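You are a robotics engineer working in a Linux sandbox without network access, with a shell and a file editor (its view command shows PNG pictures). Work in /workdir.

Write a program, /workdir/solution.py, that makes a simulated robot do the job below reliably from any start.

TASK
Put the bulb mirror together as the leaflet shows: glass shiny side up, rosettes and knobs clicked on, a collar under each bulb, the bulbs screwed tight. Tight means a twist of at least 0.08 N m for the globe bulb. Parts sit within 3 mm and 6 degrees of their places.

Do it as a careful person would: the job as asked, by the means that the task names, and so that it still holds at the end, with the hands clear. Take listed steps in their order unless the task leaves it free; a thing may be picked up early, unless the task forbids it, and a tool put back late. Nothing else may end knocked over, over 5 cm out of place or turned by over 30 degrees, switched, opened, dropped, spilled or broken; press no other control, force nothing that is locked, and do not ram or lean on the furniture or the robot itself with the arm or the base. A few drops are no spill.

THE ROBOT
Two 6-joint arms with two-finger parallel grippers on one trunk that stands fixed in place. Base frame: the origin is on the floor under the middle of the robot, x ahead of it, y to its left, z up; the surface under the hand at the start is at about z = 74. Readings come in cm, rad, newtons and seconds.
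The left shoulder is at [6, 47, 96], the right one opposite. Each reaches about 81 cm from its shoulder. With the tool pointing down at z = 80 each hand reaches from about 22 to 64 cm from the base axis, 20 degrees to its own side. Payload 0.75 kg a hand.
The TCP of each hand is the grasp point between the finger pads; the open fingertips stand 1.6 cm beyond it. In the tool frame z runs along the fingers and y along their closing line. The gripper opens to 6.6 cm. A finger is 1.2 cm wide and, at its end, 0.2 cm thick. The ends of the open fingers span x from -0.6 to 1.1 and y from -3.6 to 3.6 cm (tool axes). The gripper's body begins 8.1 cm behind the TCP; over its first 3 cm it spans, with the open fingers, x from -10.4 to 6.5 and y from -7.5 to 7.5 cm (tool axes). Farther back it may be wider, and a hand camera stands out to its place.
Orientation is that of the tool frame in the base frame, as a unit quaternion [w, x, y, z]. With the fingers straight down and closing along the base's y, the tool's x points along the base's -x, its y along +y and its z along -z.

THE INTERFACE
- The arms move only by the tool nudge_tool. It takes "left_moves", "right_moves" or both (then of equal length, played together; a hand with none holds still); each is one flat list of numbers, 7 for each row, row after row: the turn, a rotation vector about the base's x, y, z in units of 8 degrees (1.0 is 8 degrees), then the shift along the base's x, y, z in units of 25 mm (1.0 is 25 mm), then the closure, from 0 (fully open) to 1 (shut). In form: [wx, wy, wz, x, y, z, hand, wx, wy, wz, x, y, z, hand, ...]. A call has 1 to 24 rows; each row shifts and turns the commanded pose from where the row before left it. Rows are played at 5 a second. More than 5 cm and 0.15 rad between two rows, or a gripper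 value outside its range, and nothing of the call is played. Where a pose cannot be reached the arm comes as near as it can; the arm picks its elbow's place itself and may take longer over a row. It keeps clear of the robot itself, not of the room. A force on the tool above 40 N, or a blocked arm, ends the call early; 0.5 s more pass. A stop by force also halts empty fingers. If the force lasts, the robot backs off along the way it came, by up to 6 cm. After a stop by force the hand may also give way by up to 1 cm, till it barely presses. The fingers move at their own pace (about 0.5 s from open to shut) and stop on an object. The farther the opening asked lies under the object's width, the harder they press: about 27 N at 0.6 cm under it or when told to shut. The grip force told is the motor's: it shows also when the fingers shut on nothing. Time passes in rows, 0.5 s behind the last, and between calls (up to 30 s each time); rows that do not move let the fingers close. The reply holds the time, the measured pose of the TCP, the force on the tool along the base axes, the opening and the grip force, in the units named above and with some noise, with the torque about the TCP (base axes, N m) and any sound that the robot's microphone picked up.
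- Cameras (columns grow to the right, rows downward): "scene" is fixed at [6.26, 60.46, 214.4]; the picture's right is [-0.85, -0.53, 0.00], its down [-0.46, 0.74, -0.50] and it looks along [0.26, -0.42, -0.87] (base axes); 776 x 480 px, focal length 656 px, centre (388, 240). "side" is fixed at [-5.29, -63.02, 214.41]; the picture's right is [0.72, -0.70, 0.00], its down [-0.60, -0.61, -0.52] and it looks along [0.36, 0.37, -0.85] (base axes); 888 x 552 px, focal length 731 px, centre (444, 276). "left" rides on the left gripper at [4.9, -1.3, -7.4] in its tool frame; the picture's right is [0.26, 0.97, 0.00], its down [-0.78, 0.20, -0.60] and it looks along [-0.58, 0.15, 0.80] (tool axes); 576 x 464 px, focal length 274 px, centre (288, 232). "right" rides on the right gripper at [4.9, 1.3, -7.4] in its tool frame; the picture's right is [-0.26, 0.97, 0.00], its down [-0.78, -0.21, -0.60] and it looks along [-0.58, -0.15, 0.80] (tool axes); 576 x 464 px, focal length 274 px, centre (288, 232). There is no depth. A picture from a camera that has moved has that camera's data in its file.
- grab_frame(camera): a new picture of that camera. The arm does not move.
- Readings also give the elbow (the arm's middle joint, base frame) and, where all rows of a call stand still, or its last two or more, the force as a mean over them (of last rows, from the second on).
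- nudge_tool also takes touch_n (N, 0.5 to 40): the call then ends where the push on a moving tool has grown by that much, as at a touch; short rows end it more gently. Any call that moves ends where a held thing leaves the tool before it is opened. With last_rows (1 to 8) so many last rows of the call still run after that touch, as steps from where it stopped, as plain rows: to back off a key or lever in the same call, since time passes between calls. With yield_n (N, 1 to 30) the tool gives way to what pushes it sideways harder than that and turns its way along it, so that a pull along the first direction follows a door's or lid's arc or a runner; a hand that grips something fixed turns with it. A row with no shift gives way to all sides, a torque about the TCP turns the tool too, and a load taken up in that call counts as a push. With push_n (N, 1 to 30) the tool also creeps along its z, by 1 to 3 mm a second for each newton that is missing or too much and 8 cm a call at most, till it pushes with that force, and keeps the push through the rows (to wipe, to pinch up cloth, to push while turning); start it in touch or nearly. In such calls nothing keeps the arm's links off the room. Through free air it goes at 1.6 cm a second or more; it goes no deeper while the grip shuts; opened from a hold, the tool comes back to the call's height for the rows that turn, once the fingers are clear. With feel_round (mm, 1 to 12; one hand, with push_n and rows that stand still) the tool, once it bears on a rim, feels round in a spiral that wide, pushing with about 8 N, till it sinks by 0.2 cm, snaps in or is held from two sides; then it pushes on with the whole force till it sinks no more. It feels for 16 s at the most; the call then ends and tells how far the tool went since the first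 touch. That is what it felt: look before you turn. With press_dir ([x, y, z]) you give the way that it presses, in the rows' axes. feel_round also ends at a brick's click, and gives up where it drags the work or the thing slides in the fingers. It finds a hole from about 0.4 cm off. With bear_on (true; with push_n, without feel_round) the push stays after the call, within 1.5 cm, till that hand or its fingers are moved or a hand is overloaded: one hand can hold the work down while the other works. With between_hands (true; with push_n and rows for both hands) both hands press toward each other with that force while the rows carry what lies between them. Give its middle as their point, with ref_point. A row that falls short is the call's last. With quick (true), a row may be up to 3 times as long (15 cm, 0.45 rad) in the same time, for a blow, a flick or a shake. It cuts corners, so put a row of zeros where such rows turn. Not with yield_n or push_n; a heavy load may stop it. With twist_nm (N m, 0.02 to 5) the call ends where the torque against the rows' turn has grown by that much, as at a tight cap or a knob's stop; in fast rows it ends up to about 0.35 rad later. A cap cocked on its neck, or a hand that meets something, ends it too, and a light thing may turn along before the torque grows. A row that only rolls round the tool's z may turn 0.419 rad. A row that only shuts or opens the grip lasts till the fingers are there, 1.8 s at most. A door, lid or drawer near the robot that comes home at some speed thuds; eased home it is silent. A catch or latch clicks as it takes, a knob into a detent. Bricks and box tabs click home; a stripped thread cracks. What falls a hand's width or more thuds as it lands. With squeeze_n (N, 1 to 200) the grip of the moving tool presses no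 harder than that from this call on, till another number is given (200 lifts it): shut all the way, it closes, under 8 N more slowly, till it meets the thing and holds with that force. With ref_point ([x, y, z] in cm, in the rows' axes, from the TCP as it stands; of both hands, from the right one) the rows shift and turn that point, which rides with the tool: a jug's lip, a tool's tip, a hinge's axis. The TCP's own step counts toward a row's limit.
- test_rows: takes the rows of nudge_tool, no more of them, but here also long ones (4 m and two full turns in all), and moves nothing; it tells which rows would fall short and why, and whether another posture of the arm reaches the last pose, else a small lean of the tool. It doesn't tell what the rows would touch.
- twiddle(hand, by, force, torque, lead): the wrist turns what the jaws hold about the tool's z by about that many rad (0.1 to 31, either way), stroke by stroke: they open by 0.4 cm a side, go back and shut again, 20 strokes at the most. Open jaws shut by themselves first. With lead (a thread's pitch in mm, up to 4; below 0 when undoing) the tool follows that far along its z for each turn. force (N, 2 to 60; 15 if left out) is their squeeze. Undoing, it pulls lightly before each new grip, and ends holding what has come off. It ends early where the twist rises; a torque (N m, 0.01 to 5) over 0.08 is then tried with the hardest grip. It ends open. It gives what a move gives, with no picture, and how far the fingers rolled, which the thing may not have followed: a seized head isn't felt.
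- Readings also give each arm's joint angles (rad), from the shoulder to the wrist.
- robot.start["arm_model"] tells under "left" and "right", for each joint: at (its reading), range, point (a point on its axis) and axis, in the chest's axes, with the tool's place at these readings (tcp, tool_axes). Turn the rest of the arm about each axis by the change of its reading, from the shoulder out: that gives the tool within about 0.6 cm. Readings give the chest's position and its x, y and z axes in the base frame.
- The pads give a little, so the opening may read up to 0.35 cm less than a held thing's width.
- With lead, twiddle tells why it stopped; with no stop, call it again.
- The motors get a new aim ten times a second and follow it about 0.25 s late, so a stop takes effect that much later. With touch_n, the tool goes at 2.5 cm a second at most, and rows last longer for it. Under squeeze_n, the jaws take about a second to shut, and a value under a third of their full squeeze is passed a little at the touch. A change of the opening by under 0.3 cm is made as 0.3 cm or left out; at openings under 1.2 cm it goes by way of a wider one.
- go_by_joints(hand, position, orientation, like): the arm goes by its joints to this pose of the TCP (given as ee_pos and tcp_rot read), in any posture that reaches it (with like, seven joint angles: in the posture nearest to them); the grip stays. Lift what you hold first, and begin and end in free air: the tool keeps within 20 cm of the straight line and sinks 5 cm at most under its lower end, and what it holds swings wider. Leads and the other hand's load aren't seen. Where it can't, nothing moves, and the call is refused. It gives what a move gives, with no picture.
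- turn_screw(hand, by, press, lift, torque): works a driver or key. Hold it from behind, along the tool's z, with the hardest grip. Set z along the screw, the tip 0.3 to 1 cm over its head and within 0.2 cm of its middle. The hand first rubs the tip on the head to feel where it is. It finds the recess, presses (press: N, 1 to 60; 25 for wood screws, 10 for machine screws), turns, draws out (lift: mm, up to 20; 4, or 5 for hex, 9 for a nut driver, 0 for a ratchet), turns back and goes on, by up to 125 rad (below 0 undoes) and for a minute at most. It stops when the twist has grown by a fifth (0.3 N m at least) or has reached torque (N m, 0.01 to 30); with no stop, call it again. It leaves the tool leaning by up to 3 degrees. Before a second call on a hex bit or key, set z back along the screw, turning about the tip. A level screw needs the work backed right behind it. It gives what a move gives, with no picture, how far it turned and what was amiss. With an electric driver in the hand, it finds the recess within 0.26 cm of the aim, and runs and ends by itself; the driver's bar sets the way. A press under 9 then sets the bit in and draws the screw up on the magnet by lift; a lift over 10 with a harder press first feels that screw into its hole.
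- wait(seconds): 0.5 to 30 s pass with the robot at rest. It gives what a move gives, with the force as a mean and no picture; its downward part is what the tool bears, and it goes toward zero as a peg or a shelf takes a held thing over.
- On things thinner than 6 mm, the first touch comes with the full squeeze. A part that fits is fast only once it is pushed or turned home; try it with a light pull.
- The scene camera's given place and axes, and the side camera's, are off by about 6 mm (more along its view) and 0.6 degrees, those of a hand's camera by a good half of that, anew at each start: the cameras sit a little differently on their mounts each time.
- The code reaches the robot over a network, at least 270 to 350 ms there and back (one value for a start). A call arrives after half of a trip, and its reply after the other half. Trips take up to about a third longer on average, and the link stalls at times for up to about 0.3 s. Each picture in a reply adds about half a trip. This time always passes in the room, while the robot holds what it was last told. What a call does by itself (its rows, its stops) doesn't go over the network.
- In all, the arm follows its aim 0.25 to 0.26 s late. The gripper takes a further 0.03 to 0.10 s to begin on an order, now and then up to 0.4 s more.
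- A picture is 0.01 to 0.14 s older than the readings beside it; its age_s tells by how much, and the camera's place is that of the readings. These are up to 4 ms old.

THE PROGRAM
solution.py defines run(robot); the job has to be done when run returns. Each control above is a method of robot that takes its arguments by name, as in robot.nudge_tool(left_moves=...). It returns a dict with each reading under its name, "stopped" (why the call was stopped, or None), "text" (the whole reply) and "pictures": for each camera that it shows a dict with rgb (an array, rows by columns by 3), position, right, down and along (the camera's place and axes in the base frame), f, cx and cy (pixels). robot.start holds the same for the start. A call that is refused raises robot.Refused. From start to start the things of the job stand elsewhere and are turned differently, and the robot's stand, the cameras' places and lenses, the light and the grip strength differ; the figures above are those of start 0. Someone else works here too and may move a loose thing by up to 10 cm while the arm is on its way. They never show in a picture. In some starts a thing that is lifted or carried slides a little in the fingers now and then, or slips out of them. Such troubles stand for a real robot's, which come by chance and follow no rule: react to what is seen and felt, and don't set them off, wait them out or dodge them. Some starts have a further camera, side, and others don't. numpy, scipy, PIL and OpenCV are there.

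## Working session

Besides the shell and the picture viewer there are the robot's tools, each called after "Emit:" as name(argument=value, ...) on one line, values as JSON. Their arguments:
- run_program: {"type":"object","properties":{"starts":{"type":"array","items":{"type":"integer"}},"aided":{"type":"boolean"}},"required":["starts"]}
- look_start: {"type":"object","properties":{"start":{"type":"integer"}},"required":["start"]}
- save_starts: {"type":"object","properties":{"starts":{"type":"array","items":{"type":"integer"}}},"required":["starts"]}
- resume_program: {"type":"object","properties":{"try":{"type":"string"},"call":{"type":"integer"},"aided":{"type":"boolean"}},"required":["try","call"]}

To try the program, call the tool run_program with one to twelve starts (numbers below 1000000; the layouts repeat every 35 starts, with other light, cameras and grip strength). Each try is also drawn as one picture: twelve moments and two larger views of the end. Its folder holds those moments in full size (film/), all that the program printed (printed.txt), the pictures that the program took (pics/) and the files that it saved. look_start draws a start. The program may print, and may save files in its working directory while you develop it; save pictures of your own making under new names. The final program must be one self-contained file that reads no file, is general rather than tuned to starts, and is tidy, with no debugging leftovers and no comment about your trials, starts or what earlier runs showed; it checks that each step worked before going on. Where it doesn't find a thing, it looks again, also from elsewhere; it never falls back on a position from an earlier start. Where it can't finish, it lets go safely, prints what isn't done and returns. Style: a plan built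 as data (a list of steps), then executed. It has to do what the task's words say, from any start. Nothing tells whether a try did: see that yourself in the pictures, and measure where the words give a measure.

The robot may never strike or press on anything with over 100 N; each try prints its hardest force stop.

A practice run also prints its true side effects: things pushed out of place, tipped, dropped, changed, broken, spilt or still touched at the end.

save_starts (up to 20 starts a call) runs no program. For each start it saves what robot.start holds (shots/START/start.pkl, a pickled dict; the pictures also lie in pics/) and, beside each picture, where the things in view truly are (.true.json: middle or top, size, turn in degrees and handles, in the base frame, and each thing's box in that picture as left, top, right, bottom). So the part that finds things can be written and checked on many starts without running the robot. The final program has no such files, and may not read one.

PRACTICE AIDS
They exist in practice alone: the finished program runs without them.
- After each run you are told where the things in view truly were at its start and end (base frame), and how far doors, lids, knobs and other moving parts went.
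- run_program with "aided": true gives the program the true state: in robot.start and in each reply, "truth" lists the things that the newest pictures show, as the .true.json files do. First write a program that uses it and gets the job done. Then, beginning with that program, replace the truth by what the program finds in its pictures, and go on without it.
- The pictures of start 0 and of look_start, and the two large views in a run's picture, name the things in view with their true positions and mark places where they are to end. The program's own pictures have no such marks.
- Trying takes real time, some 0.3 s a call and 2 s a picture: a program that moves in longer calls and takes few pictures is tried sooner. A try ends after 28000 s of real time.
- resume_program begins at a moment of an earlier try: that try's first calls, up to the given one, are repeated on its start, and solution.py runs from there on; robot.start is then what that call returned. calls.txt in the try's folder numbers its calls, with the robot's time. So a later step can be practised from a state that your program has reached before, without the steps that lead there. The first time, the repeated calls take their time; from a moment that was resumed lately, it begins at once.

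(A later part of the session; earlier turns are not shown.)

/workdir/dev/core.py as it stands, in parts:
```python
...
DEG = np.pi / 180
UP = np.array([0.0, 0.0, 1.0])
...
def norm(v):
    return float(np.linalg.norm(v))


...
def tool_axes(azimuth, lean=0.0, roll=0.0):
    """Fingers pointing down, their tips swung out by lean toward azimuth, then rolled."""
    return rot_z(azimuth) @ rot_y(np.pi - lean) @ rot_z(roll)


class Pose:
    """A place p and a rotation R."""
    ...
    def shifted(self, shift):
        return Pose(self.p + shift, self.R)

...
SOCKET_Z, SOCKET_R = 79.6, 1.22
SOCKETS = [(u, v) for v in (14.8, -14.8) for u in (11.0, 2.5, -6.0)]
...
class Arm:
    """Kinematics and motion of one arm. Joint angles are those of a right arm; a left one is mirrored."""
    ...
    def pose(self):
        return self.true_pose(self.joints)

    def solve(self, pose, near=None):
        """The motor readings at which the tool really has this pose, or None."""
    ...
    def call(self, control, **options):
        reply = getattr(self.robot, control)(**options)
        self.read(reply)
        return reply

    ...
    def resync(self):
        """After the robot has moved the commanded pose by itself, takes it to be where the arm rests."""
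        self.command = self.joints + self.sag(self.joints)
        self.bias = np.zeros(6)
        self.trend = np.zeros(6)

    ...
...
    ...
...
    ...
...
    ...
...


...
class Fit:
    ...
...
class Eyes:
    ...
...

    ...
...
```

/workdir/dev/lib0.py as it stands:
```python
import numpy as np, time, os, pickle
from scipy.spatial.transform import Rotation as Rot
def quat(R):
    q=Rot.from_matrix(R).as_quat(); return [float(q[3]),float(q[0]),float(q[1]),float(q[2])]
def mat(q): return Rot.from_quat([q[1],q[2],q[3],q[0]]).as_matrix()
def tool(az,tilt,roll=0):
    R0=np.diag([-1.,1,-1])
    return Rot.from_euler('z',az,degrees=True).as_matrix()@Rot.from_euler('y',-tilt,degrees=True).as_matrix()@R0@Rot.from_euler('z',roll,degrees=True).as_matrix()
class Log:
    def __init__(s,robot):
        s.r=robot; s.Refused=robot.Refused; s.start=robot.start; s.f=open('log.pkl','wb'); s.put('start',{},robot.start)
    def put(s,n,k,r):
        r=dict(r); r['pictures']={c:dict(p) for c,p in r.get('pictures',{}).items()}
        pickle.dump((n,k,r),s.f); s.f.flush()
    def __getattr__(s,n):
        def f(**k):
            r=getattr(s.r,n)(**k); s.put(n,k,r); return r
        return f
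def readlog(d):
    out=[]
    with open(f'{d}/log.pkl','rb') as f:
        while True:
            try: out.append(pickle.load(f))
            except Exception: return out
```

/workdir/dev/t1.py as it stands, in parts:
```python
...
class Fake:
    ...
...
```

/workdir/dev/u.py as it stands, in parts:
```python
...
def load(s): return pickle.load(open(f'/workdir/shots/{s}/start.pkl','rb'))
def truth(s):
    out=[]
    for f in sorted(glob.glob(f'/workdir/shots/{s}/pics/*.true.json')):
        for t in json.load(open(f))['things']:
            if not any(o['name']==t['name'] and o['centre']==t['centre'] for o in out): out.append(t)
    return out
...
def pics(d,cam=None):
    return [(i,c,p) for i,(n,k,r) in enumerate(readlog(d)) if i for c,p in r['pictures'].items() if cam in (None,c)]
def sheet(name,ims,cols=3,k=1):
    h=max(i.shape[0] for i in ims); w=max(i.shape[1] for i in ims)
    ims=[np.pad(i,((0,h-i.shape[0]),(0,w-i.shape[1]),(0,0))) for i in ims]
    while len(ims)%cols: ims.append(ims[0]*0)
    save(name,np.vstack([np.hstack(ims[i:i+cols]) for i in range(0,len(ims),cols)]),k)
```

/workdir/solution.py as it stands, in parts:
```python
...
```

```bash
        reply = self.play([self.forward(c) for c in rows], **options)
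        self.command = commands[-1]
        if reply["stopped"] or options.get("push_n"):
            self.resync()
            return reply
        tension = self.command - self.joints - self.sag(self.joints) - self.bias
        moved = (abs(self.joints - before) > .004) & (abs(slack) > .9 * SLACK)
        self.bias = self.bias + np.where(moved, .7 * (tension - slack), tension - np.clip(tension, -SLACK, SLACK))
        return reply

    def line(self, start, end, near):
        """Joint angles along the straight way between two poses, or None if the arm cannot keep to it."""
        step = start.step_to(end)
        count = int(max(norm(step[:3]) / 1.5, norm(step[3:]) / .08)) + 1
        path = []
        for share in np.arange(1, count + 1) / count:
            q = self.solve(start.moved(step * share), near)
            if q is None or abs(q - near).max() > .7:
                return None
            path.append(q)
            near = q
        return path

    def move(self, *poses, speed=20.0, **options):
        path, start = [self.joints], self.pose
        for pose in poses:
            piece = self.line(start, pose, path[-1])
            if piece is None:
                raise Trouble(f"the {self.name} arm cannot reach {np.round(pose.p)}")
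            path, start = path + piece, pose
        return self.follow(path[1:], speed, **options)

    def settle(self, pose, within=0.05, tries=6):
        """Creeps up to a pose nearby till the tool is that close to it."""
        for _ in range(tries):
            miss = self.pose.step_to(pose)
            if norm(miss[:3] * [1, 1, .6]) < within and norm(miss[3:]) < 1.5 * DEG:
                return True
            self.move(pose, speed=5)
        return norm(pose.p - self.pose.p) < 2 * within

    def jump(self, q):
        """Goes to these joint angles by the robot's own way through free air."""
        command = q + self.sag(q)
        pose, like = self.forward(command), np.zeros(7)
        like[JOINTS] = command * self.mirror
        self.call("go_by_joints", hand=self.name, position=pose.p.tolist(), like=like.tolist(),
                  orientation=np.roll(Rotation.from_matrix(pose.R).as_quat(), 1).tolist())
        self.command, self.bias = command, np.zeros(6)

    def grip(self, width, squeeze=None):
        self.closure = float(np.clip(1 - width / OPENING, 0, 1))
        options = {} if squeeze is None else {"squeeze_n": squeeze}
        return self.play([self.forward(self.command)] * (1 if squeeze is None else 3), **options)

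E
cat > dev/src/c_vision.py <<'E'

# ---------------------------------------------------------------- pictures and outlines

FINGER = np.array([(.83, 0, 1.6), (-.14, 0, 1.6), (.83, .2, 1.6), (-.14, .2, 1.6), (1.68, 2.0, -2.5),
                   (1.9, .4, -3.7), (-2.5, .67, -5.0), (-2.5, 2.0, -5.0)])
FINGER_ROOT = box((-2.6, 3.0), (.4, 3.3), (-4.0, -6.6))


def finger_solids(width):
    """Both fingers as convex solids in the tool's frame."""
    return [(shape + (0, width / 2, 0)) * (1, side, 1) for side in (1, -1) for shape in (FINGER, FINGER_ROOT)]


class View:
    """A picture, with the pose of the camera that took it (x right, y down, z along)."""

    def __init__(self, picture):
        self.rgb = np.asarray(picture["rgb"])
        self.height, self.width = self.rgb.shape[:2]
        self.f, self.centre = picture["f"], np.array([picture["cx"], picture["cy"]]) - .5
        axes = np.column_stack([picture["right"], picture["down"], picture["along"]])
        self.told = Pose(picture["position"], Rotation.from_matrix(axes).as_matrix())
        self.pose = self.told
        self.tool = None
        self.hidden = np.zeros((self.height, self.width), np.uint8)
        self.colour = cv2.GaussianBlur(self.rgb.astype(np.float32), (0, 0), .7)
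        self.white = self.colour.min(2)

    def project(self, points, pose=None):
        """Pixels and depths of points."""
        pose = pose or self.pose
        local = (np.asarray(points) - pose.p) @ pose.R
        return local[..., :2] / np.maximum(local[..., 2:], .3) * self.f + self.centre, local[..., 2]

    def ray(self, pixel):
        return unit(self.pose.R @ np.append((np.asarray(pixel) - self.centre) / self.f, 1))

    def on_level(self, pixel, z):
        ray = self.ray(pixel)
        return self.pose.p + ray * (z - self.pose.p[2]) / min(ray[2], -1e-3)

    def paint(self, canvas, points, value=1, pose=None):
        pixels, depth = self.project(points, pose)
        if depth.max() > 1:
            hull = cv2.convexHull(np.clip(pixels, -4000, 4000).astype(np.float32))
            cv2.fillConvexPoly(canvas, (hull * 8).round().astype(np.int32), value, shift=3)

    def hide(self, solids, margin=4):
        """Marks what these solids cover as not to be used."""
        canvas = np.zeros_like(self.hidden)
        for solid in solids:
            self.paint(canvas, solid)
        self.hidden |= cv2.dilate(canvas, np.ones((2 * margin + 1,) * 2, np.uint8))

    def usable(self, pixels, border=3):
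        inside = np.all((pixels > border) & (pixels < np.array([self.width, self.height]) - 1 - border), axis=-1)
        at = np.where(inside[..., None], pixels, 0).round().astype(int)
        return inside & (self.hidden[at[..., 1], at[..., 0]] == 0)

    def sample(self, image, pixels):
        shape = pixels.shape[:-1]
        flat = (pixels if pixels.ndim == 3 else pixels.reshape(1, -1, 2)).astype(np.float32)
        values = cv2.remap(image, flat[..., 0], flat[..., 1], cv2.INTER_LINEAR, borderMode=cv2.BORDER_REPLICATE)
        return values.reshape(shape + image.shape[2:])

    def from_above(self, image, z, xs, ys):
        """The picture spread over a level grid: rows follow xs and columns ys."""
        grid = np.stack([*np.meshgrid(xs, ys, indexing="ij"), np.full((len(xs), len(ys)), z)], -1)
        pixels, depth = self.project(grid)
        return self.sample(image, pixels), self.usable(pixels) & (depth > 1)


def outline(view, camera, solids, holes=(), step=3.0):
    """Points along the outline of a union of convex solids and of holes: place, pixel and normal to the dark side."""
    hulls = []
    for index, solid in enumerate([*solids, *holes]):
        pixels, depth = view.project(solid, camera)
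        if depth.min() > 2 and np.all(pixels.max(0) > 0) and np.all(pixels.min(0) < (view.width, view.height)):
            order = cv2.convexHull(pixels.astype(np.float32), returnPoints=False)[:, 0]
            corners = pixels[order]
            sides = np.roll(corners, -1, 0) - corners
            lengths = np.linalg.norm(sides, axis=1) + 1e-6
            normals = np.column_stack([sides[:, 1], -sides[:, 0]]) / lengths[:, None]
            hulls.append((index >= len(solids), solid[order], depth[order], corners, lengths, normals))
    found = [np.zeros((0, 7))]
    for hull in hulls:
        is_hole, points, depth, corners, lengths, normals = hull
        marks = np.concatenate([[0], np.cumsum(lengths)])
        along = np.arange(min(step, marks[-1]) / 2, marks[-1], min(step, marks[-1] / 12))
        i = np.searchsorted(marks, along) - 1
        j, share = (i + 1) % len(points), (along - marks[i]) / lengths[i]
        pixels = corners[i] + (corners[j] - corners[i]) * share[:, None]
        share = share * depth[i] / (share * depth[i] + (1 - share) * depth[j])
        keep = view.usable(pixels)
        for other in hulls:
            near = np.all(other[3].min(0) < corners.max(0) + 2) and np.all(other[3].max(0) > corners.min(0) - 2)
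            if near and other is not hull and not is_hole and not other[0]:
                keep &= ((pixels + 2 * normals[i]) @ other[5].T - (other[3] * other[5]).sum(1)).max(1) > 0
        found.append(np.column_stack([points[i] + (points[j] - points[i]) * share[:, None], pixels,
                                      normals[i] * (-1 if is_hole else 1)])[keep])
    found = np.vstack(found)
    return found[:, :3], found[:, 3:5], found[:, 5:]


def find_edges(view, image, pixels, normals, reach):
    """How far along each normal the image falls most steeply, and by how much it falls there."""
    steps = np.arange(-reach - 1.5, reach + 1.51, .5)
    profile = view.sample(image, pixels[:, None] + normals[:, None] * steps[:, None])
    fall, steps = profile[:, :-4] - profile[:, 4:], steps[2:-2]
    if fall.ndim == 3:
        fall = np.linalg.norm(fall, axis=2)
    best = (fall * np.exp(-.5 * (steps / reach) ** 2)).argmax(1).clip(1, len(steps) - 2)
    a, b, c = (fall[np.arange(len(best)), best + k] for k in (-1, 0, 1))
    return steps[best] + .5 * np.clip((a - c) / (2 * (a - 2 * b + c) - 1e-6), -1, 1), b


def pixel_rates(view, camera, points, normals):
    """How far each pixel moves along its normal when its point moves, per cm along the base axes."""
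    local = (points - camera.p) @ camera.R
    rates = np.column_stack([normals, -(normals * local[:, :2]).sum(1) / local[:, 2]]) * view.f / local[:, 2:]
    return rates @ camera.R.T


@dataclass
class Fit:
    step: np.ndarray
    information: np.ndarray
    share: float
    count: int


def fit_pose(edges, spread, reaches, step=None, contrast=12.0):
    """Finds the step (shift and turn) that brings a model onto the edges in pictures.

    edges(step, reach) gives, for points on the model's outline, their rates of moving with the step,
    how far off the edge lies and its strength. spread is the covariance of the step beforehand.
    """
    step = np.zeros(len(spread)) if step is None else step
    prior = np.linalg.inv(spread)
    for reach in reaches:
        rates, offsets, strength = edges(step, reach)
        strong = strength > contrast
        if strong.sum() < 8:
            return Fit(step, np.zeros_like(prior), 0.0, 0)
        rates, offsets, change, scale = rates[strong], offsets[strong], np.zeros(len(step)), max(.45, reach / 5)
        for width in (3 * scale, 2 * scale, scale, scale, scale):
            weights = 1 / (1 + ((offsets - rates @ change) / width) ** 2) / (1.5 * scale) ** 2
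            information = rates.T @ (rates * weights[:, None])
            change = np.linalg.solve(information + prior, rates.T @ (weights * offsets) - prior @ step)
        step = step + change
    good = int((abs(offsets - rates @ change) < 1.0).sum())
    return Fit(step, information, good / len(strength), good)


def camera_edges(view, image, camera, model):
    """The edges function for moving a camera; model(camera) gives the outline that it should see."""
    def edges(step, reach):
        moved = camera.moved(step)
        points, pixels, normals = model(moved)
        if not len(points):
            return np.zeros((0, 6)), np.zeros(0), np.zeros(0)
        rates = -pixel_rates(view, moved, points, normals)
        return np.hstack([rates, np.cross(points - moved.p, rates)]), *find_edges(view, image, pixels, normals, reach)
    return edges


def frame_solids():
    """The frame's white sockets, their holes and its seats, in the frame's own axes."""
    sockets = [lathe([(SOCKET_R, PLATE_Z), (SOCKET_R, SOCKET_Z)], at) for at in SOCKETS]
    holes = [ring(.7, SOCKET_Z - .14, at) for at in SOCKETS]
    whole, wall = (7.3, 10.52), (9.64, 10.52)
    blocks = [box(whole, whole, (PLATE_Z, SEAT_Z)), box(wall, whole, (SEAT_Z, WALL_Z)), box(whole, wall, (SEAT_Z, WALL_Z))]
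    seats = [[block * (a, b, 1) + (GLASS_U, 0, 0) for block in blocks] for a, b in CORNERS]
    return sockets, holes, seats


SOCKET_SOLIDS, SOCKET_HOLES, SEAT_SOLIDS = frame_solids()
FRAME_MARKS = [[socket] for socket in SOCKET_SOLIDS] + SEAT_SOLIDS


def band_pass(image, fine, coarse):
    return cv2.GaussianBlur(image, (0, 0), fine) - cv2.GaussianBlur(image, (0, 0), coarse)


def find_frame(view):
    """The frame's x, y and turn from a fixed camera, by its pattern of sockets and seats on a dark plate."""
    cell = .3
    xs, ys = np.arange(10, 90, cell), np.arange(-55, 55, cell)
    top, _ = view.from_above(view.white, SEAT_Z, xs, ys)
    us, vs = np.arange(-16, 16, cell), np.arange(-20, 20, cell)
    grid = np.stack(np.meshgrid(us, vs, indexing="ij"), -1)
    best = (0.0, None)
    for turn in np.arange(-20, 21, 2) * DEG:
        local = grid @ rot_z(turn)[:2, :2]
        u, v = local[..., 0], abs(local[..., 1])
        marks = (abs(abs(u - GLASS_U) - 8.9) < 1.7) & (abs(v - 8.9) < 1.7)
        for at in SOCKETS[:3]:
            marks |= np.hypot(u - at[0], v - at[1]) < 1.4
        plate = (abs(u) < PLATE_HALF[0] - 1) & (v < PLATE_HALF[1] - 1)
        pattern = (marks - marks[plate].mean()) * plate
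        pattern = cv2.GaussianBlur(pattern.astype(np.float32), (0, 0), 1.5)
        scores = cv2.matchTemplate(top, pattern, cv2.TM_CCORR)
        i, j = np.unravel_index(scores.argmax(), scores.shape)
        if scores[i, j] > best[0]:
            best = (scores[i, j], np.array([xs[i] - us[0], ys[j] - vs[0], turn]))
    return best[1]


def catch_frame(view, camera, spread, reach):
    """A first step for a camera (in the frame's axes) whose pose is only roughly known."""
    shades = band_pass(view.white, 1.5, 7) * (view.hidden == 0)
    margin = int(reach) + 40
    shades = np.pad(shades, margin)
    points, choices = [], []
    for solids in FRAME_MARKS:
        point = np.vstack(solids).mean(0)
        pixel, depth = view.project(point, camera)
        if depth < 5 or not view.usable(pixel):
            continue
        canvas = np.zeros((view.height, view.width), np.float32)
        for solid in solids:
            view.paint(canvas, solid, 1.0, camera)
        x, y = pixel.round().astype(int) + margin
        half = int(min(38, 4 * view.f / depth))
        pattern = band_pass(np.pad(canvas, margin)[y - half:y + half + 1, x - half:x + half + 1], 1.5, 7)
        span = half + int(reach)
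        scores = cv2.matchTemplate(shades[y - span:y + span + 1, x - span:x + span + 1], pattern, cv2.TM_CCOEFF_NORMED)
        peaks = np.argwhere((scores >= cv2.dilate(scores, np.ones((9, 9)))) & (scores > .4))
        peaks = sorted(peaks, key=lambda at: -scores[tuple(at)])[:6]
        if peaks:
            points.append(point)
            choices.append(pixel + np.array(peaks)[:, ::-1] - int(reach))
    if len(points) < 3:
        return None
    points, prior = np.array(points), np.linalg.inv(spread)

    def solve(pairs, step):
        at, wanted = points[[i for i, _ in pairs]], np.array([pixel for _, pixel in pairs])
        for _ in range(2):
            moved = camera.moved(step)
            both, normals = np.repeat(at, 2, 0), np.tile(np.eye(2), (len(at), 1))
            rates = -pixel_rates(view, moved, both, normals)
            rates = np.hstack([rates, np.cross(both - moved.p, rates)]) / 1.5
            miss = (wanted - view.project(at, moved)[0]).ravel() / 1.5
            step = step + np.linalg.solve(rates.T @ rates + prior, rates.T @ miss - prior @ step)
        return step

    def agreeing(step, within):
        pixels = view.project(points, camera.moved(step))[0]
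        nearest = [options[np.linalg.norm(options - pixel, axis=1).argmin()] for options, pixel in zip(choices, pixels)]
        return [(i, nearest[i]) for i in range(len(points)) if norm(nearest[i] - pixels[i]) < within]

    best = (0.0, None)
    for i, j in itertools.combinations(range(len(points)), 2):
        if norm(points[i] - points[j]) < 15:
            continue
        for a, b in itertools.product(choices[i][:2], choices[j][:2]):
            step = solve([(i, a), (j, b)], np.zeros(6))
            for within in (9, 5):
                pairs = agreeing(step, within)
                step = solve(pairs, step) if pairs else step
            score = len(agreeing(step, 3.5)) - .05 * step @ prior @ step
            if score > best[0]:
                best = (score, step)
    return best[1] if best[0] > 2.4 else None


def finger_outline(view, camera, width):
    """The straight edges of the two fingers, in the tool's frame."""
    points, normals = [], []
    for side in (1, -1):
        corners = (FINGER + (0, width / 2, 0)) * (1, side, 1)
        for a, b, count in ((1, 6, 30), (0, 1, 8), (4, 2, 20)):
            along = corners[a] + (corners[b] - corners[a]) * np.linspace(.15, .85, count)[:, None]
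            ends = view.project(along[[0, -1]], camera)[0]
            way = unit(ends[1] - ends[0]) * side
            points.append(along)
            normals.append(np.tile([way[1], -way[0]], (count, 1)))
    points = np.vstack(points)
    return points, view.project(points, camera)[0], np.vstack(normals)

E
cat > dev/src/d_eyes.py <<'E'

# ---------------------------------------------------------------- calibration

ARM_SPREAD = np.array([*np.array([1, 1, 1, 3, 2, 3]) * DEG, *np.array([.06, .12, .4]) * DEG,
                       .3, .3, .3, *[.4 * DEG] * 3, .35, .35, .5, *[.4 * DEG] * 3])
PICTURE_SPREAD = np.diag(np.array([.025, .025, .025, .001, .001, .001]) ** 2)


class Eyes:
    """Takes pictures and keeps a Kalman estimate of the frame's place and of both arms' errors."""

    def __init__(self, robot, arms):
        self.robot, self.arms = robot, arms
        self.state = np.zeros(45)
        self.spread = np.diag(np.concatenate([[2.0, 2.0, 2 * DEG], ARM_SPREAD, ARM_SPREAD]) ** 2)
        self.slots = {"left": slice(3, 24), "right": slice(24, 45)}
        self.mounts = {name: arm.reading.inverse() @ View(robot.start["pictures"][name]).told
                       for name, arm in arms.items()}
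        self.covers = lambda: []

    @property
    def frame(self):
        return self.frame_at(self.state)

    @staticmethod
    def frame_at(state):
        return Pose((state[0], state[1], 0), rot_z(state[2]))

    def mount(self, name, state=None):
        return self.mounts[name].moved((self.state if state is None else state)[self.slots[name]][15:])

    def doubt_frame(self, shift):
        self.spread[:3, :3] += np.diag([shift, shift, shift / 15]) ** 2

    def rates(self, predict, indices):
        pose = predict(self.state)
        rates = np.zeros((6, len(self.state)))
        for i in indices:
            state = self.state.copy()
            state[i] += 1e-4
            rates[:, i] = pose.step_to(predict(state)) / 1e-4
        return rates

    def update(self, predict, indices, seen, noise):
        """Takes in that predict(state) was seen at a pose, with this covariance."""
        before = self.state
        for _ in range(2):
            rates = self.rates(predict, indices)
            gain = self.spread @ rates.T @ np.linalg.inv(rates @ self.spread @ rates.T + noise)
            self.state = before + gain @ (predict(self.state).step_to(seen) + rates @ (self.state - before))
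        self.spread = self.spread - gain @ rates @ self.spread
        self.spread = (self.spread + self.spread.T) / 2
        for name, arm in self.arms.items():
            arm.errors = self.state[self.slots[name]]

    def measured(self, fit, start, spread):
        """The pose and covariance that the edges alone give, with the prior taken out again."""
        information = fit.information + np.linalg.inv(spread) * 1e-3
        noise = np.linalg.inv(information)
        return start.moved(fit.step + noise @ np.linalg.solve(spread, fit.step) * .999), noise

    def calibrate_mount(self, arm, views):
        """Finds how the camera sits on the hand from the fingers' edges; views are (view, opening) pairs."""
        indices = range(self.slots[arm.name].start + 15, self.slots[arm.name].stop)
        start, spread = self.mount(arm.name), self.spread[np.ix_(indices, indices)]

        def edges_of(step, reach):
            parts = [camera_edges(view, view.colour.max(2), start,
                                  lambda camera: finger_outline(view, camera, width))(step, reach)
                     for view, width in views]
            return [np.concatenate(column) for column in zip(*parts)]

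        fits = [fit_pose(edges_of, spread, (14, 10, 6, 4, 3, 2, 2), np.array([x, y, 0, 0, 0, 0]), 15)
                for x in (0, -.45, .45) for y in (0, -.45, .45)]
        fit = max(fits, key=lambda f: f.share)
        if fit.share > .6:
            seen, noise = self.measured(fit, start, spread)
            self.update(lambda state: self.mount(arm.name, state), indices, seen,
                        noise + np.diag([.03, .02, .04, .002, .002, .002]) ** 2)
        return fit.share > .6

    def grab(self, camera):
        return View(self.robot.grab_frame(camera=camera)["pictures"][camera])

    def look(self, arm, held=(), register=True):
        """A picture of a hand's camera, posed in the true world; held are solids in the tool's frame."""
        view = self.grab(arm.name)
        name, slot, q = arm.name, self.slots[arm.name], arm.joints.copy()
        drift = arm.forward(q).inverse() @ view.told @ self.mounts[name].inverse()

        def predict(state):
            return self.frame_at(state).inverse() @ arm.true_pose(q, state[slot]) @ drift @ self.mount(name, state)

        def place(camera):
            view.pose = self.frame @ camera
            view.tool = view.pose @ self.mount(name).inverse()

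        place(predict(self.state))
        view.hide([view.tool(solid) for solid in finger_solids(arm.width)])
        view.registered = 0
        if register:
            bare = view.hidden.copy()
            view.hide([view.tool(solid) for solid in held] + self.covers(view))
            self.register(view, predict, [0, 1, 2, *range(slot.start, slot.stop)], place)
            view.hidden = bare
        return view

    def register(self, view, predict, indices, place):
        start, rates = predict(self.state), self.rates(predict, indices)
        spread = rates @ self.spread @ rates.T + PICTURE_SPREAD
        edges = camera_edges(view, view.white, start, lambda camera: outline(
            view, camera, SOCKET_SOLIDS + sum(SEAT_SOLIDS, []), SOCKET_HOLES))
        slopes = edges(np.zeros(6), 2)[0]
        if len(slopes) < 40:
            return
        doubt = np.sqrt(np.einsum("ij,jk,ik->i", slopes, spread, slopes)).mean()
        step = np.zeros(6) if doubt < 2.5 else catch_frame(view, start, spread, np.clip(4 * doubt, 15, 70))
        if step is None:
            return
        fit = fit_pose(edges, spread, (5, 3, 2, 2), step)
        view.fit = fit
        if fit.share < .5 or fit.count < 30:
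            return
        seen, noise = self.measured(fit, start, spread)
        self.update(predict, indices, seen, noise + PICTURE_SPREAD)
        place(start.moved(fit.step))
        view.registered = fit.count

E
cat > dev/build.py <<'E'
import sys,glob
parts=sorted(glob.glob('/workdir/dev/src/*.py'))
src=''.join(open(p).read() for p in parts)
open('/workdir/dev/core.py','w').write(src)
if len(sys.argv)>1 and sys.argv[1]!='final':
    src+="\n\nimport sys; sys.path.insert(0,'/workdir/dev')\nfrom lib0 import Log\nimport pickle, time\nnp.set_printoptions(precision=2,suppress=True,linewidth=170)\n"+''.join(open(f'/workdir/dev/{a}.py').read() for a in sys.argv[1:])
if len(sys.argv)>1: open('/workdir/solution.py','w').write(src)
E
cat > dev/x0.py <<'E'
def setup(robot):
    arms={n:Arm(robot,n) for n in ('left','right')}
    eyes=Eyes(robot,arms); eyes.covers=lambda v:[]
    for a in arms.values():
        a.jump(a.solve(Pose((48,56*a.side,108),tool_axes(0,55*DEG))))
        vs=[]
        for w in (6.6,3.4):
            a.grip(w); vs.append((eyes.grab(a.name),a.width))
        print('mount',eyes.calibrate_mount(a,vs),a.errors[15:18])
        a.grip(6.6)
    eyes.state[:3]=find_frame(eyes.grab('scene')); print('frame',eyes.state[:3])
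    F=eyes.frame
    for a in arms.values():
        for u,v,z,az,lean,roll in ((-10,2,102,0,0,0),(-10,4,92,0,-10,0),(-10,10,92,-50,10,0),(-6,16,90,-70,20,0),(-2,14,88,-30,10,-40),(-12,0,88,20,5,0)):
            p=eyes.frame((u,v*a.side,z)); R=tool_axes(az*DEG*a.side,lean*DEG,roll*DEG*a.side)
            for k in range(30):
                q=a.solve(Pose(p,R))
                if q is not None and q[2]>.6: break
                p=p+unit((a.shoulder-p)*[1,1,0])
            a.jump(q); t=time.process_time(); view=eyes.look(a)
            print(a.name,view.registered,getattr(view,'fit',None) and (view.fit.step[:3],view.fit.share),eyes.state[:3],round(time.process_time()-t,2))
        print(np.degrees(a.errors[:9]),a.errors[9:12],np.degrees(a.errors[12:15]),a.errors[15:18])
        a.jump(a.solve(Pose((25,55*a.side,105),tool_axes(0))))
    return arms,eyes
E
cat > dev/x1.py <<'E'
def run(robot):
    robot=Log(robot)
    arms,eyes=setup(robot)
    rng=np.random.default_rng(0)
    for a in arms.values():
        for k in range(6):
            while True:
                p=eyes.frame((rng.uniform(-12,10),a.side*rng.uniform(4,16),85)); az=heading(p-a.shoulder)
                P=Pose(p,tool_axes(az+rng.uniform(-.3,.3),rng.uniform(0,.6)))
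                if a.solve(P) is not None and a.solve(P.shifted(UP*6)) is not None and a.solve(P)[2]>.5: break
            if k==0: a.jump(a.solve(P.shifted(UP*6)))
            else: a.move(a.pose.shifted(UP*5),P.shifted(UP*6))
            e=[a.pose.p-P.p-UP*6]
            a.move(P,speed=10); e.append(a.pose.p-P.p)
            for i in range(5):
                a.move(P,speed=5); e.append(a.pose.p-P.p)
            v=eyes.look(a)
            print(a.name,*[(x*10).round(1) for x in e],'bias',(a.bias*1000).round(),'vis',v.registered,(v.tool.p-P.p)*10)
        a.move(a.pose.shifted(UP*5))
        a.jump(a.solve(Pose((25,55*a.side,105),tool_axes(0))))
E
python3 dev/build.py x0 x1; cat > dev/t1.py <<'E'
import sys; sys.path.insert(0,'/workdir/dev')
from core import *
from u import readlog
np.set_printoptions(precision=2,suppress=True,linewidth=170)
class Fake:
    def __init__(s,d): s.L=readlog(d); s.start=s.L[0][2]
    def grab_frame(s,camera): return s.cur
for d in ('runs/005_start6','runs/005_start20'):
    r=Fake(d); arms={n:Arm(r,n) for n in ('left','right')}; eyes=Eyes(r,arms); eyes.covers=lambda v:[]
    eyes.state[:3]=find_frame(View(r.L[-2][2]['pictures']['scene'])); print(eyes.state[:3])
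    n=0
    for i,(nm,k,rep) in enumerate(r.L):
        if nm=='grab_frame' and k['camera'] in arms:
            a=arms[k['camera']]; a.read(r.L[i-1][2]); r.cur=rep; v=eyes.look(a); n+=1
            if n%4==1 or not v.registered: print(a.name,v.registered,getattr(v,'fit',None) and (v.fit.step[:3],round(v.fit.share,2)),eyes.state[:3])
r=Fake('runs/006_start41'); arms={n:Arm(r,n) for n in ('left','right')}; eyes=Eyes(r,arms)
for n in arms:
    P=[View(rep['pictures'][n]) for nm,k,rep in r.L if nm=='grab_frame' and k['camera']==n]
    print(eyes.calibrate_mount(arms[n],[(P[0],6.6),(P[2],3.3)]),arms[n].errors[15:])
E
time python3 dev/t1.py
```

```text
[43.1  4.3  0. ]
left 209 (array([-1.77, -0.84, -0.17]), 0.85) [44.35  5.14 -0.03]
left 0 None [45.01  4.57 -0.02]
left 0 None [45.01  4.57 -0.02]
left 233 (array([-0.35, -0.15, -0.1 ]), 0.62) [44.75  4.12 -0.03]
left 0 (array([-0.22,  0.04,  0.03]), 0.39) [45.56  5.46  0.  ]
left 0 (array([-0.13, -0.03,  0.26]), 0.4) [45.56  5.46  0.  ]
left 265 (array([ 0.08,  0.03, -0.  ]), 0.76) [45.58  5.58  0.01]
left 269 (array([-0.07,  0.05,  0.08]), 0.61) [45.76  5.62  0.02]
left 0 (array([ 0.01, -0.  , -0.04]), 0.42) [45.88  5.74  0.02]
left 214 (array([0.  , 0.  , 0.02]), 0.84) [45.91  5.83  0.02]
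right 0 None [45.26  5.17  0.01]
right 0 None [45.26  5.17  0.01]
right 214 (array([-0.03,  0.  ,  0.02]), 0.95) [45.02  4.85  0.  ]
right 332 (array([ 0.03,  0.  , -0.01]), 0.88) [45.02  4.85  0.  ]
right 183 (array([ 0.01,  0.  , -0.01]), 0.98) [45.02  4.86  0.  ]
right 311 (array([ 0.03, -0.02,  0.01]), 0.84) [45.02  4.86  0.  ]
right 183 (array([-0.01, -0.  ,  0.  ]), 0.97) [45.02  4.86  0.  ]
[44.9  2.2  0. ]
left 266 (array([-0.02, -1.96, -0.28]), 0.96) [44.73  4.46  0.01]
left 375 (array([-0.03,  0.03, -0.04]), 0.96) [44.9   4.64  0.01]
left 426 (array([ 0.01, -0.01,  0.02]), 0.9) [44.95  4.55  0.  ]
left 367 (array([-0.02,  0.01, -0.  ]), 0.94) [44.89  4.54  0.  ]
left 412 (array([ 0.01, -0.01, -0.01]), 0.93) [44.91  4.55  0.  ]
left 326 (array([-0.02, -0.01, -0.01]), 0.88) [44.92  4.54  0.  ]
left 249 (array([-0.02,  0.01, -0.02]), 0.97) [44.91  4.52  0.  ]
right 0 None [44.74  4.45 -0.  ]
right 0 None [44.74  4.45 -0.  ]
right 213 (array([ 0.01,  0.02, -0.01]), 0.94) [44.87  4.54  0.  ]
right 288 (array([ 0.  , -0.  ,  0.05]), 0.86) [44.84  4.55  0.  ]
right 181 (array([-0.  , -0.  , -0.02]), 0.95) [44.85  4.56  0.  ]
right 292 (array([ 0.03, -0.03, -0.01]), 0.83) [44.86  4.56  0.  ]
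right 189 (array([-0.02,  0.01, -0.01]), 0.94) [44.86  4.55  0.  ]
True [ 0.18  0.   -0.39 -0.01 -0.    0.  ]
True [-0.03 -0.14  0.41 -0.   -0.   -0.  ]
real	0m9.752s
user	0m9.554s
sys	0m0.252s
```

```bash
cd /workdir; sed -i 's/if fit.share < .5 or fit.count < 30:/if fit.share < .68 or fit.count < 30:/' dev/src/d_eyes.py; python3 dev/build.py x0 x1
```

```text
(no output)
```

Emit:
run_program(starts=[6])

```text
start 6: the program ran to its end; ended at 190 s after 139 calls; force stops 0; side effects: none; picture: runs/007_start6/film.png
truly, at the start (base frame, cm): bulb mirror frame middle [45.0, 4.3, 76.8], turned -90.0 degrees; square looking glass middle [50.5, 36.3, 76.8], turned -90.0 degrees; bulb collar middle [40.8, -20.9, 75.9], turned -90.0 degrees; bulb collar middle [36.8, -27.5, 75.9], turned -42.0 degrees; bulb collar middle [41.6, -35.3, 75.9], turned 82.0 degrees; bulb collar middle [28.5, -19.8, 75.7], turned 37.0 degrees; bulb collar middle [28.3, -27.1, 75.6], turned 74.0 degrees; bulb collar middle [31.4, -34.9, 75.9], turned 48.0 degrees; globe bulb middle [66.2, -35.5, 75.7], turned -163.0 degrees; globe bulb middle [62.3, -38.3, 75.7], turned -10.0 degrees; globe bulb middle [71.2, -22.4, 75.7], turned -31.0 degrees; globe bulb middle [49.8, -20.9, 78.6], turned -90.0 degrees; globe bulb middle [49.8, -27.5, 78.6], turned -90.0 degrees; globe bulb middle [49.8, -34.1, 78.6], turned -90.0 degrees; corner rosette middle [36.4, 44.6, 75.5], turned 21.0 degrees; corner rosette middle [37.4, 38.9, 75.5], turned -90.0 degrees
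truly, at the end (base frame, cm): bulb mirror frame middle [45.0, 4.3, 76.8], turned -90.0 degrees; square looking glass middle [50.5, 36.3, 76.8], turned -90.0 degrees; bulb collar middle [40.8, -20.9, 75.9], turned -90.0 degrees; bulb collar middle [36.8, -27.5, 75.9], turned -42.0 degrees; bulb collar middle [41.6, -35.3, 75.9], turned 82.0 degrees; bulb collar middle [28.5, -19.8, 75.7], turned 37.0 degrees; bulb collar middle [28.3, -27.1, 75.6], turned 74.0 degrees; bulb collar middle [31.4, -34.9, 75.9], turned 48.0 degrees; globe bulb middle [66.2, -35.5, 75.7], turned -163.0 degrees; globe bulb middle [62.3, -38.3, 75.7], turned -10.0 degrees; globe bulb middle [71.2, -22.4, 75.7], turned -31.0 degrees; globe bulb middle [49.8, -20.9, 78.6], turned -90.0 degrees; globe bulb middle [49.8, -27.5, 78.6], turned -90.0 degrees; globe bulb middle [49.8, -34.1, 78.6], turned -90.0 degrees; corner rosette middle [36.4, 44.6, 75.5], turned 21.0 degrees; corner rosette middle [37.4, 38.9, 75.5], turned -90.0 degrees
([0.02, 0.05, 0.08]), 0.8909952606635071) [45.05  4.33 -0.  ] 0.11
right 272 (array([-0.03, -0.04, -0.  ]), 0.9611307420494699) [45.13  4.36 -0.  ] 0.06
right 277 (array([-0.03, -0.03,  0.03]), 0.9022801302931596) [45.11  4.39 -0.  ] 0.12
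[-0.74  0.13 -0.66  2.52  0.85  1.11 -0.02 -0.01  0.22] [ 0.02 -0.07  0.22] [-0.02  0.33 -0.12] [ 0.24 -0.07 -0.43]
left [-1.5  1.   5.4] [-0.3 -0.8  0.6] [-0.5 -0.3  1.1] [ 0.   0.2 -1.5] [1.1 0.8 0.9] [-1.  -0.5 -2.2] [0.9 0.  3.3] bias [ 0.  2.  7.  0. -8.  0.] vis 335 [0.54 0.07 3.95]
left [-1.6 -0.3 -3.4] [-0.9 -0.  -0.5] [ 0.3  0.7 -0. ] [ 1.3 -1.8  1.3] [-0.4  0.9 -1.1] [ 0.3 -0.1 -0.5] [ 0.3  0.7 -0.1] bias [ 2.  2. -1. -4.  5.  5.] vis 208 [ 0.37  0.65 -0.06]
left [-0.4  0.5  0.1] [ 0.7  0.6 -1. ] [-1.1  1.3 -0.8] [ 0.5 -1.9  0.8] [-0.9  1.3 -0.6] [ 1.3 -1.2  1. ] [0.5 0.8 0.3] bias [ 1. -0. -0. -0. -2.  3.] vis 348 [-0.23  1.37  0.02]
left [1.3 0.8 2.9] [-0.9  0.7 -2.1] [ 1.8 -2.4  1.6] [-1.7  1.7 -3.8] [-0.3 -0.1  1.9] [-1.3  0.7 -4.6] [ 0.4 -0.6  4.4] bias [-1. -2.  3. -2. -5.  2.] vis 170 [ 0.81 -1.24  6.37]
left [-0.3 -0.8 -0.4] [-0.4  0.2  1.1] [-0.5 -0.3  1.3] [ 0.9  0.6 -0.2] [-0.3 -0.1  1.3] [-0.9 -0.2 -1.4] [-0.   0.1 -0.9] bias [-0.  6. -2. -5. -2.  6.] vis 175 [ 0.18 -0.33 -0.2 ]
left [-0.7 -0.7 -2.2] [-0.9 -0.2 -0.9] [-0.4  0.9 -0.6] [ 1.  -1.   0.9] [-0.4  0.7 -0.2] [-0.1 -0.2 -0. ] [0.6 0.5 0.7] bias [ 1.  0. -1. -3. -3.  7.] vis 406 [0.82 0.12 0.87]
right [-2.2 -1.4  4.3] [ 0.4 -0.9  0.5] [0.1 0.4 0.2] [-0.9 -0.1 -1.8] [-0.1  1.   0.8] [ 0.2 -1.2 -0.5] [0.5 0.7 1.3] bias [ 0. -0.  3.  4. -1. -6.] vis 251 [ 0.19 -0.09  1.48]
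right [-0.5  0.8  1.6] [-1.  -0.  -1.1] [-0.3  0.7  1.2] [1.  0.2 1.1] [-1.3 -1.6 -2.3] [-1.4 -0.5  0.2] [-0.9 -0.2 -2.3] bias [-1.  1.  4.  1.  0.  2.] vis 280 [-0.66 -0.54 -2.44]
right [ 0.1 -1.3 -1.8] [ 0.1 -1.6 -0.7] [1.1 1.1 0.8] [-0.5 -1.1 -1.6] [-0.5 -0.9 -1.1] [1.  0.6 1.6] [-1.1 -1.  -1.6] bias [ 1. -1. -6.  2.  5. -0.] vis 238 [-1.31 -1.25 -1.54]
right [-0.8  1.3  2.3] [-0.4  1.  -0.1] [ 0.7 -0.5 -0.8] [ 0.4 -0.9 -0.7] [0.9 0.  0.3] [-0.1  0.2  2. ] [ 0.2 -1.2 -0.7] bias [-1.  1. -2.  3.  2.  3.] vis 388 [-0.37 -1.75 -1.17]
right [-0.2 -0.9  1.7] [0.1 0.7 0.1] [ 0.1 -0.2 -2.6] [-0.2  0.5  1.2] [0.1 0.8 1. ] [-0.7  0.1 -0.8] [-0.3  0.7  0.8] bias [ 0. -3.  1.  1. -2.  3.] vis 286 [0.   0.44 0.83]
right [ 0.1 -0.4  0.5] [-0.5  0.2  0.2] [-0.5  0.  -0.8] [0.2 0.1 1.1] [-0.6  1.8  0.5] [-0.5 -0.8 -0.1] [1.2 1.1 1.7] bias [ 0. -1. -2.  0. -4. -3.] vis 343 [0.94 0.96 2.12]
```

```bash
cd /workdir; cat $(ls -d runs/* | tail -1)/printed.txt | cut -c1-250 | head -24
```

```text
mount True [0.03 0.03 0.45]
mount True [ 0.28 -0.04 -0.42]
frame [43.1  4.6  0. ]
left 302 (array([-1.92,  0.05,  0.06]), 0.877906976744186) [44.84  4.29 -0.01] 0.24
left 305 (array([-0.02,  0.03,  0.01]), 0.8789625360230547) [44.81  4.29 -0.  ] 0.12
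left 334 (array([-0.02, -0.01,  0.08]), 0.9709302325581395) [44.96  4.21 -0.01] 0.15
left 418 (array([ 0.05, -0.01, -0.01]), 0.954337899543379) [44.95  4.21 -0.01] 0.15
left 277 (array([0.02, 0.02, 0.  ]), 0.9486301369863014) [44.99  4.19 -0.01] 0.05
left 258 (array([-0.01, -0.  ,  0.03]), 0.8269230769230769) [44.98  4.17 -0.01] 0.07
[-0.17 -0.08 -0.2   0.2  -0.43 -1.05  0.01  0.04 -0.  ] [-0.04  0.01  0.24] [ 0.18  0.1  -0.03] [0.01 0.03 0.44]
right 288 (array([ 0.11, -0.58,  0.6 ]), 0.9171974522292994) [45.17  4.49 -0.  ] 0.2
right 248 (array([0.05, 0.15, 0.07]), 0.8985507246376812) [44.94  4.31 -0.01] 0.08
right 288 (array([0.05, 0.15, 0.11]), 0.8545994065281899) [45.11  4.37 -0.  ] 0.08
right 376 (array([0.02, 0.05, 0.08]), 0.8909952606635071) [45.05  4.33 -0.  ] 0.11
right 272 (array([-0.03, -0.04, -0.  ]), 0.9611307420494699) [45.13  4.36 -0.  ] 0.06
right 277 (array([-0.03, -0.03,  0.03]), 0.9022801302931596) [45.11  4.39 -0.  ] 0.12
[-0.74  0.13 -0.66  2.52  0.85  1.11 -0.02 -0.01  0.22] [ 0.02 -0.07  0.22] [-0.02  0.33 -0.12] [ 0.24 -0.07 -0.43]
left [-1.5  1.   5.4] [-0.3 -0.8  0.6] [-0.5 -0.3  1.1] [ 0.   0.2 -1.5] [1.1 0.8 0.9] [-1.  -0.5 -2.2] [0.9 0.  3.3] bias [ 0.  2.  7.  0. -8.  0.] vis 335 [0.54 0.07 3.95]
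left [-1.6 -0.3 -3.4] [-0.9 -0.  -0.5] [ 0.3  0.7 -0. ] [ 1.3 -1.8  1.3] [-0.4  0.9 -1.1] [ 0.3 -0.1 -0.5] [ 0.3  0.7 -0.1] bias [ 2.  2. -1. -4.  5.  5.] vis 208 [ 0.37  0.65 -0.06]
left [-0.4  0.5  0.1] [ 0.7  0.6 -1. ] [-1.1  1.3 -0.8] [ 0.5 -1.9  0.8] [-0.9  1.3 -0.6] [ 1.3 -1.2  1. ] [0.5 0.8 0.3] bias [ 1. -0. -0. -0. -2.  3.] vis 348 [-0.23  1.37  0.02]
left [1.3 0.8 2.9] [-0.9  0.7 -2.1] [ 1.8 -2.4  1.6] [-1.7  1.7 -3.8] [-0.3 -0.1  1.9] [-1.3  0.7 -4.6] [ 0.4 -0.6  4.4] bias [-1. -2.  3. -2. -5.  2.] vis 170 [ 0.81 -1.24  6.37]
left [-0.3 -0.8 -0.4] [-0.4  0.2  1.1] [-0.5 -0.3  1.3] [ 0.9  0.6 -0.2] [-0.3 -0.1  1.3] [-0.9 -0.2 -1.4] [-0.   0.1 -0.9] bias [-0.  6. -2. -5. -2.  6.] vis 175 [ 0.18 -0.33 -0.2 ]
left [-0.7 -0.7 -2.2] [-0.9 -0.2 -0.9] [-0.4  0.9 -0.6] [ 1.  -1.   0.9] [-0.4  0.7 -0.2] [-0.1 -0.2 -0. ] [0.6 0.5 0.7] bias [ 1.  0. -1. -3. -3.  7.] vis 406 [0.82 0.12 0.87]
right [-2.2 -1.4  4.3] [ 0.4 -0.9  0.5] [0.1 0.4 0.2] [-0.9 -0.1 -1.8] [-0.1  1.   0.8] [ 0.2 -1.2 -0.5] [0.5 0.7 1.3] bias [ 0. -0.  3.  4. -1. -6.] vis 251 [ 0.19 -0.09  1.48]
```

```bash
cd /workdir
cat > dev/x2.py <<'E'
def things(r,name): return [t for t in r['truth'] if name in t['name']]
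def brief(r,a):
    keep=[l for l in r['text'].split('\n') if not any(l.startswith(k) for k in ('left_','right_','chest','t:','left joints','right joints'))]
    print('   ',r['t'],a.pose.p,'F',a.force,'M',r[a.name+'_moment'],'w',a.width,r[a.name+'_gripper_force'],r['stopped'],keep)
def tr(robot,name,near):
    T=things(robot.grab_frame(camera='scene'),name); t=min(T,key=lambda t:norm(np.array(t['centre'][:2])-near[:2])); print('    truth',t['centre'],t['yaw'],t['tilt'],{k:v for k,v in t.items() if k not in ('name','centre','yaw','tilt','size','box','foot_top_z')}); return t
E
cat > dev/x3.py <<'E'
def run(robot):
    robot=Log(robot)
    arms,eyes=setup(robot); a=arms['right']; F=eyes.frame
    off=F.p-np.array([45,4.3,0]); print(off)
    for k,(sock,lean) in enumerate(((5,0),(4,0),(3,25))):
        g=np.array([49.8,-20.9-6.6*k,80.2])+off
        R=tool_axes(80*DEG if k<2 else 60*DEG,lean*DEG)
        P=Pose(g,R)
        if k==0: a.jump(a.solve(P.shifted(UP*12)))
        else: a.move(P.shifted(UP*12))
        a.move(P.shifted(UP*5)); eyes.look(a); a.move(P,speed=8); a.settle(P,.1,2)
        brief(a.grip(0,15),a); eyes.look(a,register=False)
        a.move(P.shifted(UP*12),speed=10); tr(robot,'bulb',g)
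        S=Pose(eyes.frame((*SOCKETS[sock],SOCKET_Z+5.45+.6)),tool_axes(40*DEG,lean*DEG))
        a.move(S.shifted(UP*6)); eyes.look(a); a.move(S,speed=8); a.settle(S,.08,3); eyes.look(a); tr(robot,'globe',S.p)
        for i in range(5):
            brief(a.move(S.shifted(-UP*.5*(i+1)),speed=3),a)
            if a.pose.p[2]>S.p[2]-.5*(i+1)+.35: break
        eyes.look(a); tr(robot,'globe',S.p)
        if k==0:
            for i in range(4):
                r=a.call('twiddle',hand='right',by=6.28,force=15,lead=2.8); brief(r,a); tr(robot,'globe',S.p)
        elif k==1:
            brief(a.grip(6.6),a); tr(robot,'globe',S.p); eyes.look(a)
            r=a.call('twiddle',hand='right',by=25,force=15,lead=2.,torque=.12); brief(r,a); tr(robot,'globe',S.p)
        else:
            for i in range(3):
                r=a.call('twiddle',hand='right',by=6.28,force=6); brief(r,a); tr(robot,'globe',S.p)
        a.resync(); a.grip(6.6); a.move(a.pose.shifted(UP*8),speed=8); eyes.look(a)
E
python3 dev/build.py x0 x2 x3; sed -i 's/^            print(a.name,view.registered.*$//' solution.py
```

```text
(no output)
```

Emit:
run_program(starts=[6], aided=true)

```text
start 6: the program ran to its end; ended at 488 s after 134 calls; force stops 0; side effects: none; picture: runs/008_start6/film.png
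truly, at the start (base frame, cm): bulb mirror frame middle [45.0, 4.3, 76.8], turned -90.0 degrees; square looking glass middle [50.5, 36.3, 76.8], turned -90.0 degrees; bulb collar middle [40.8, -20.9, 75.9], turned -90.0 degrees; bulb collar middle [36.8, -27.5, 75.9], turned -42.0 degrees; bulb collar middle [41.6, -35.3, 75.9], turned 82.0 degrees; bulb collar middle [28.5, -19.8, 75.7], turned 37.0 degrees; bulb collar middle [28.3, -27.1, 75.6], turned 74.0 degrees; bulb collar middle [31.4, -34.9, 75.9], turned 48.0 degrees; globe bulb middle [66.2, -35.5, 75.7], turned -163.0 degrees; globe bulb middle [62.3, -38.3, 75.7], turned -10.0 degrees; globe bulb middle [71.2, -22.4, 75.7], turned -31.0 degrees; globe bulb middle [49.8, -20.9, 78.6], turned -90.0 degrees; globe bulb middle [49.8, -27.5, 78.6], turned -90.0 degrees; globe bulb middle [49.8, -34.1, 78.6], turned -90.0 degrees; corner rosette middle [36.4, 44.6, 75.5], turned 21.0 degrees; corner rosette middle [37.4, 38.9, 75.5], turned -90.0 degrees
truly, at the end (base frame, cm): bulb mirror frame middle [44.9, 4.2, 76.8], turned -90.0 degrees; square looking glass middle [50.5, 36.3, 76.8], turned -90.0 degrees; bulb collar middle [40.8, -20.9, 75.9], turned -90.0 degrees; bulb collar middle [36.8, -27.5, 75.9], turned -42.0 degrees; bulb collar middle [41.5, -35.3, 75.9], turned 82.0 degrees; bulb collar middle [28.5, -19.8, 75.7], turned 37.0 degrees; bulb collar middle [28.3, -27.1, 75.6], turned 74.0 degrees; bulb collar middle [31.3, -34.9, 75.9], turned 48.0 degrees; globe bulb middle [66.2, -35.5, 75.7], turned -163.0 degrees; globe bulb middle [62.3, -38.3, 75.7], turned -10.0 degrees; globe bulb middle [71.2, -22.4, 75.7], turned -31.0 degrees; globe bulb middle [38.9, -10.6, 81.3], turned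 -128.0 degrees; globe bulb middle [47.4, -10.6, 81.7], turned 27.0 degrees; globe bulb middle [55.9, -10.6, 82.0], turned 31.0 degrees; corner rosette middle [36.4, 44.6, 75.5], turned 21.0 degrees; corner rosette middle [37.4, 38.9, 75.5], turned -90.0 degrees
strokes slip, at about 0.92 N m']
    truth [38.8, -10.5, 81.3] -128.0 0 {}
    231.4 [ 49.79 -27.38  79.86] F [ 0.17 -0.24  1.78] M [-0.02, 0.04, -0.05] w 4.0 13.2 None []
    truth [49.9, -27.4, 91.0] -90.0 1 {}
    truth [47.4, -10.8, 84.4] -130.0 0 {}
    246.9 [ 47.46 -10.36  84.88] F [-1.5  0.   1.1] M [-0.05, 0.03, 0.04] w 4.0 13.5 None []
    248.2 [ 47.6  -10.56  84.48] F [ 5.5  5.2 -0.7] M [-0.01, 0.05, 0.0] w 4.0 12.6 None []
    250.0 [ 47.53 -10.42  84.18] F [-1.2 -1.1  0.4] M [-0.01, 0.04, -0.01] w 4.0 12.8 None []
    251.1 [ 47.52 -10.41  83.66] F [-4.7 -3.9  0.4] M [-0.05, 0.07, 0.0] w 4.03 13.0 None []
    252.6 [ 47.5  -10.41  83.37] F [ 1.2  1.9 10.9] M [-0.09, 0.1, 0.03] w 4.0 12.9 None []
    truth [47.4, -10.6, 82.2] -130.0 0 {}
    255.0 [ 47.45 -10.48  83.01] F [1.3  0.57 3.83] M [0.03, 0.05, 0.02] w 6.6 0.1 None []
    truth [47.4, -10.6, 82.2] -130.0 0 {}
    326.8 [ 47.33 -10.59  83.68] F [ 1.5   0.95 -0.27] M [-0.02, 0.08, 0.04] w 6.6 0.0 None ['fingers rolled: 7.854', 'strokes: 8']
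    truth [47.4, -10.6, 81.8] 103.0 0 {}
    344.9 [ 49.92 -33.94  80.12] F [0.73 0.38 1.93] M [-0.04, 0.06, 0.05] w 4.05 13.5 None []
    truth [49.9, -34.2, 90.8] -90.0 0 {}
    truth [55.9, -10.6, 84.0] -110.0 1 {}
    356.7 [ 55.98 -10.43  85.09] F [0.8 0.1 0.1] M [-0.06, 0.06, -0.01] w 4.05 13.9 None []
    357.7 [ 55.99 -10.4   84.54] F [-0.4 -0.9  0.3] M [-0.03, 0.03, 0.02] w 4.05 13.1 None []
    358.8 [ 56.07 -10.42  84.17] F [-0.4 -0.2  0.5] M [0.01, 0.07, -0.01] w 4.05 13.7 None []
    360.1 [ 55.99 -10.41  83.73] F [-2.5 -1.1 10.7] M [-0.11, 0.0, 0.02] w 4.05 13.5 None []
    361.2 [ 56.   -10.4   83.72] F [-4.7 -4.7  9.6] M [0.0, 0.2, -0.05] w 4.05 12.6 None []
    truth [55.9, -10.6, 82.2] -110.0 0 {}
    443.3 [56.79 -9.72 81.11] F [ 0.59  0.24 -0.49] M [0.06, -0.05, -0.05] w 6.6 0.1 it turns too hard, or the strokes slip, at about 0.96 N m ['fingers rolled: 3.194', 'strokes: 6', 'stopped: it turns too hard, or the strokes slip, at about 0.96 N m']
    truth [55.9, -10.6, 82.0] 42.0 0 {}
    465.1 [56.79 -9.92 80.97] F [ 0.26  1.2  -1.12] M [-0.26, -0.25, -0.05] w 3.4 5.7 the grip shut on nothing ['fingers rolled: 0.122', 'strokes: 1', 'stopped: the grip shut on nothing']
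    truth [55.8, -10.7, 82.0] 36.0 0 {}
    483.6 [ 56.68 -10.44  80.46] F [-6.14 -5.66  1.6 ] M [-0.13, 0.06, 0.0] w 4.3 6.3 the grip shut on nothing ['fingers rolled: 0.14', 'strokes: 1', 'stopped: the grip shut on nothing']
    truth [55.8, -10.7, 82.0] 31.0 0 {}
```

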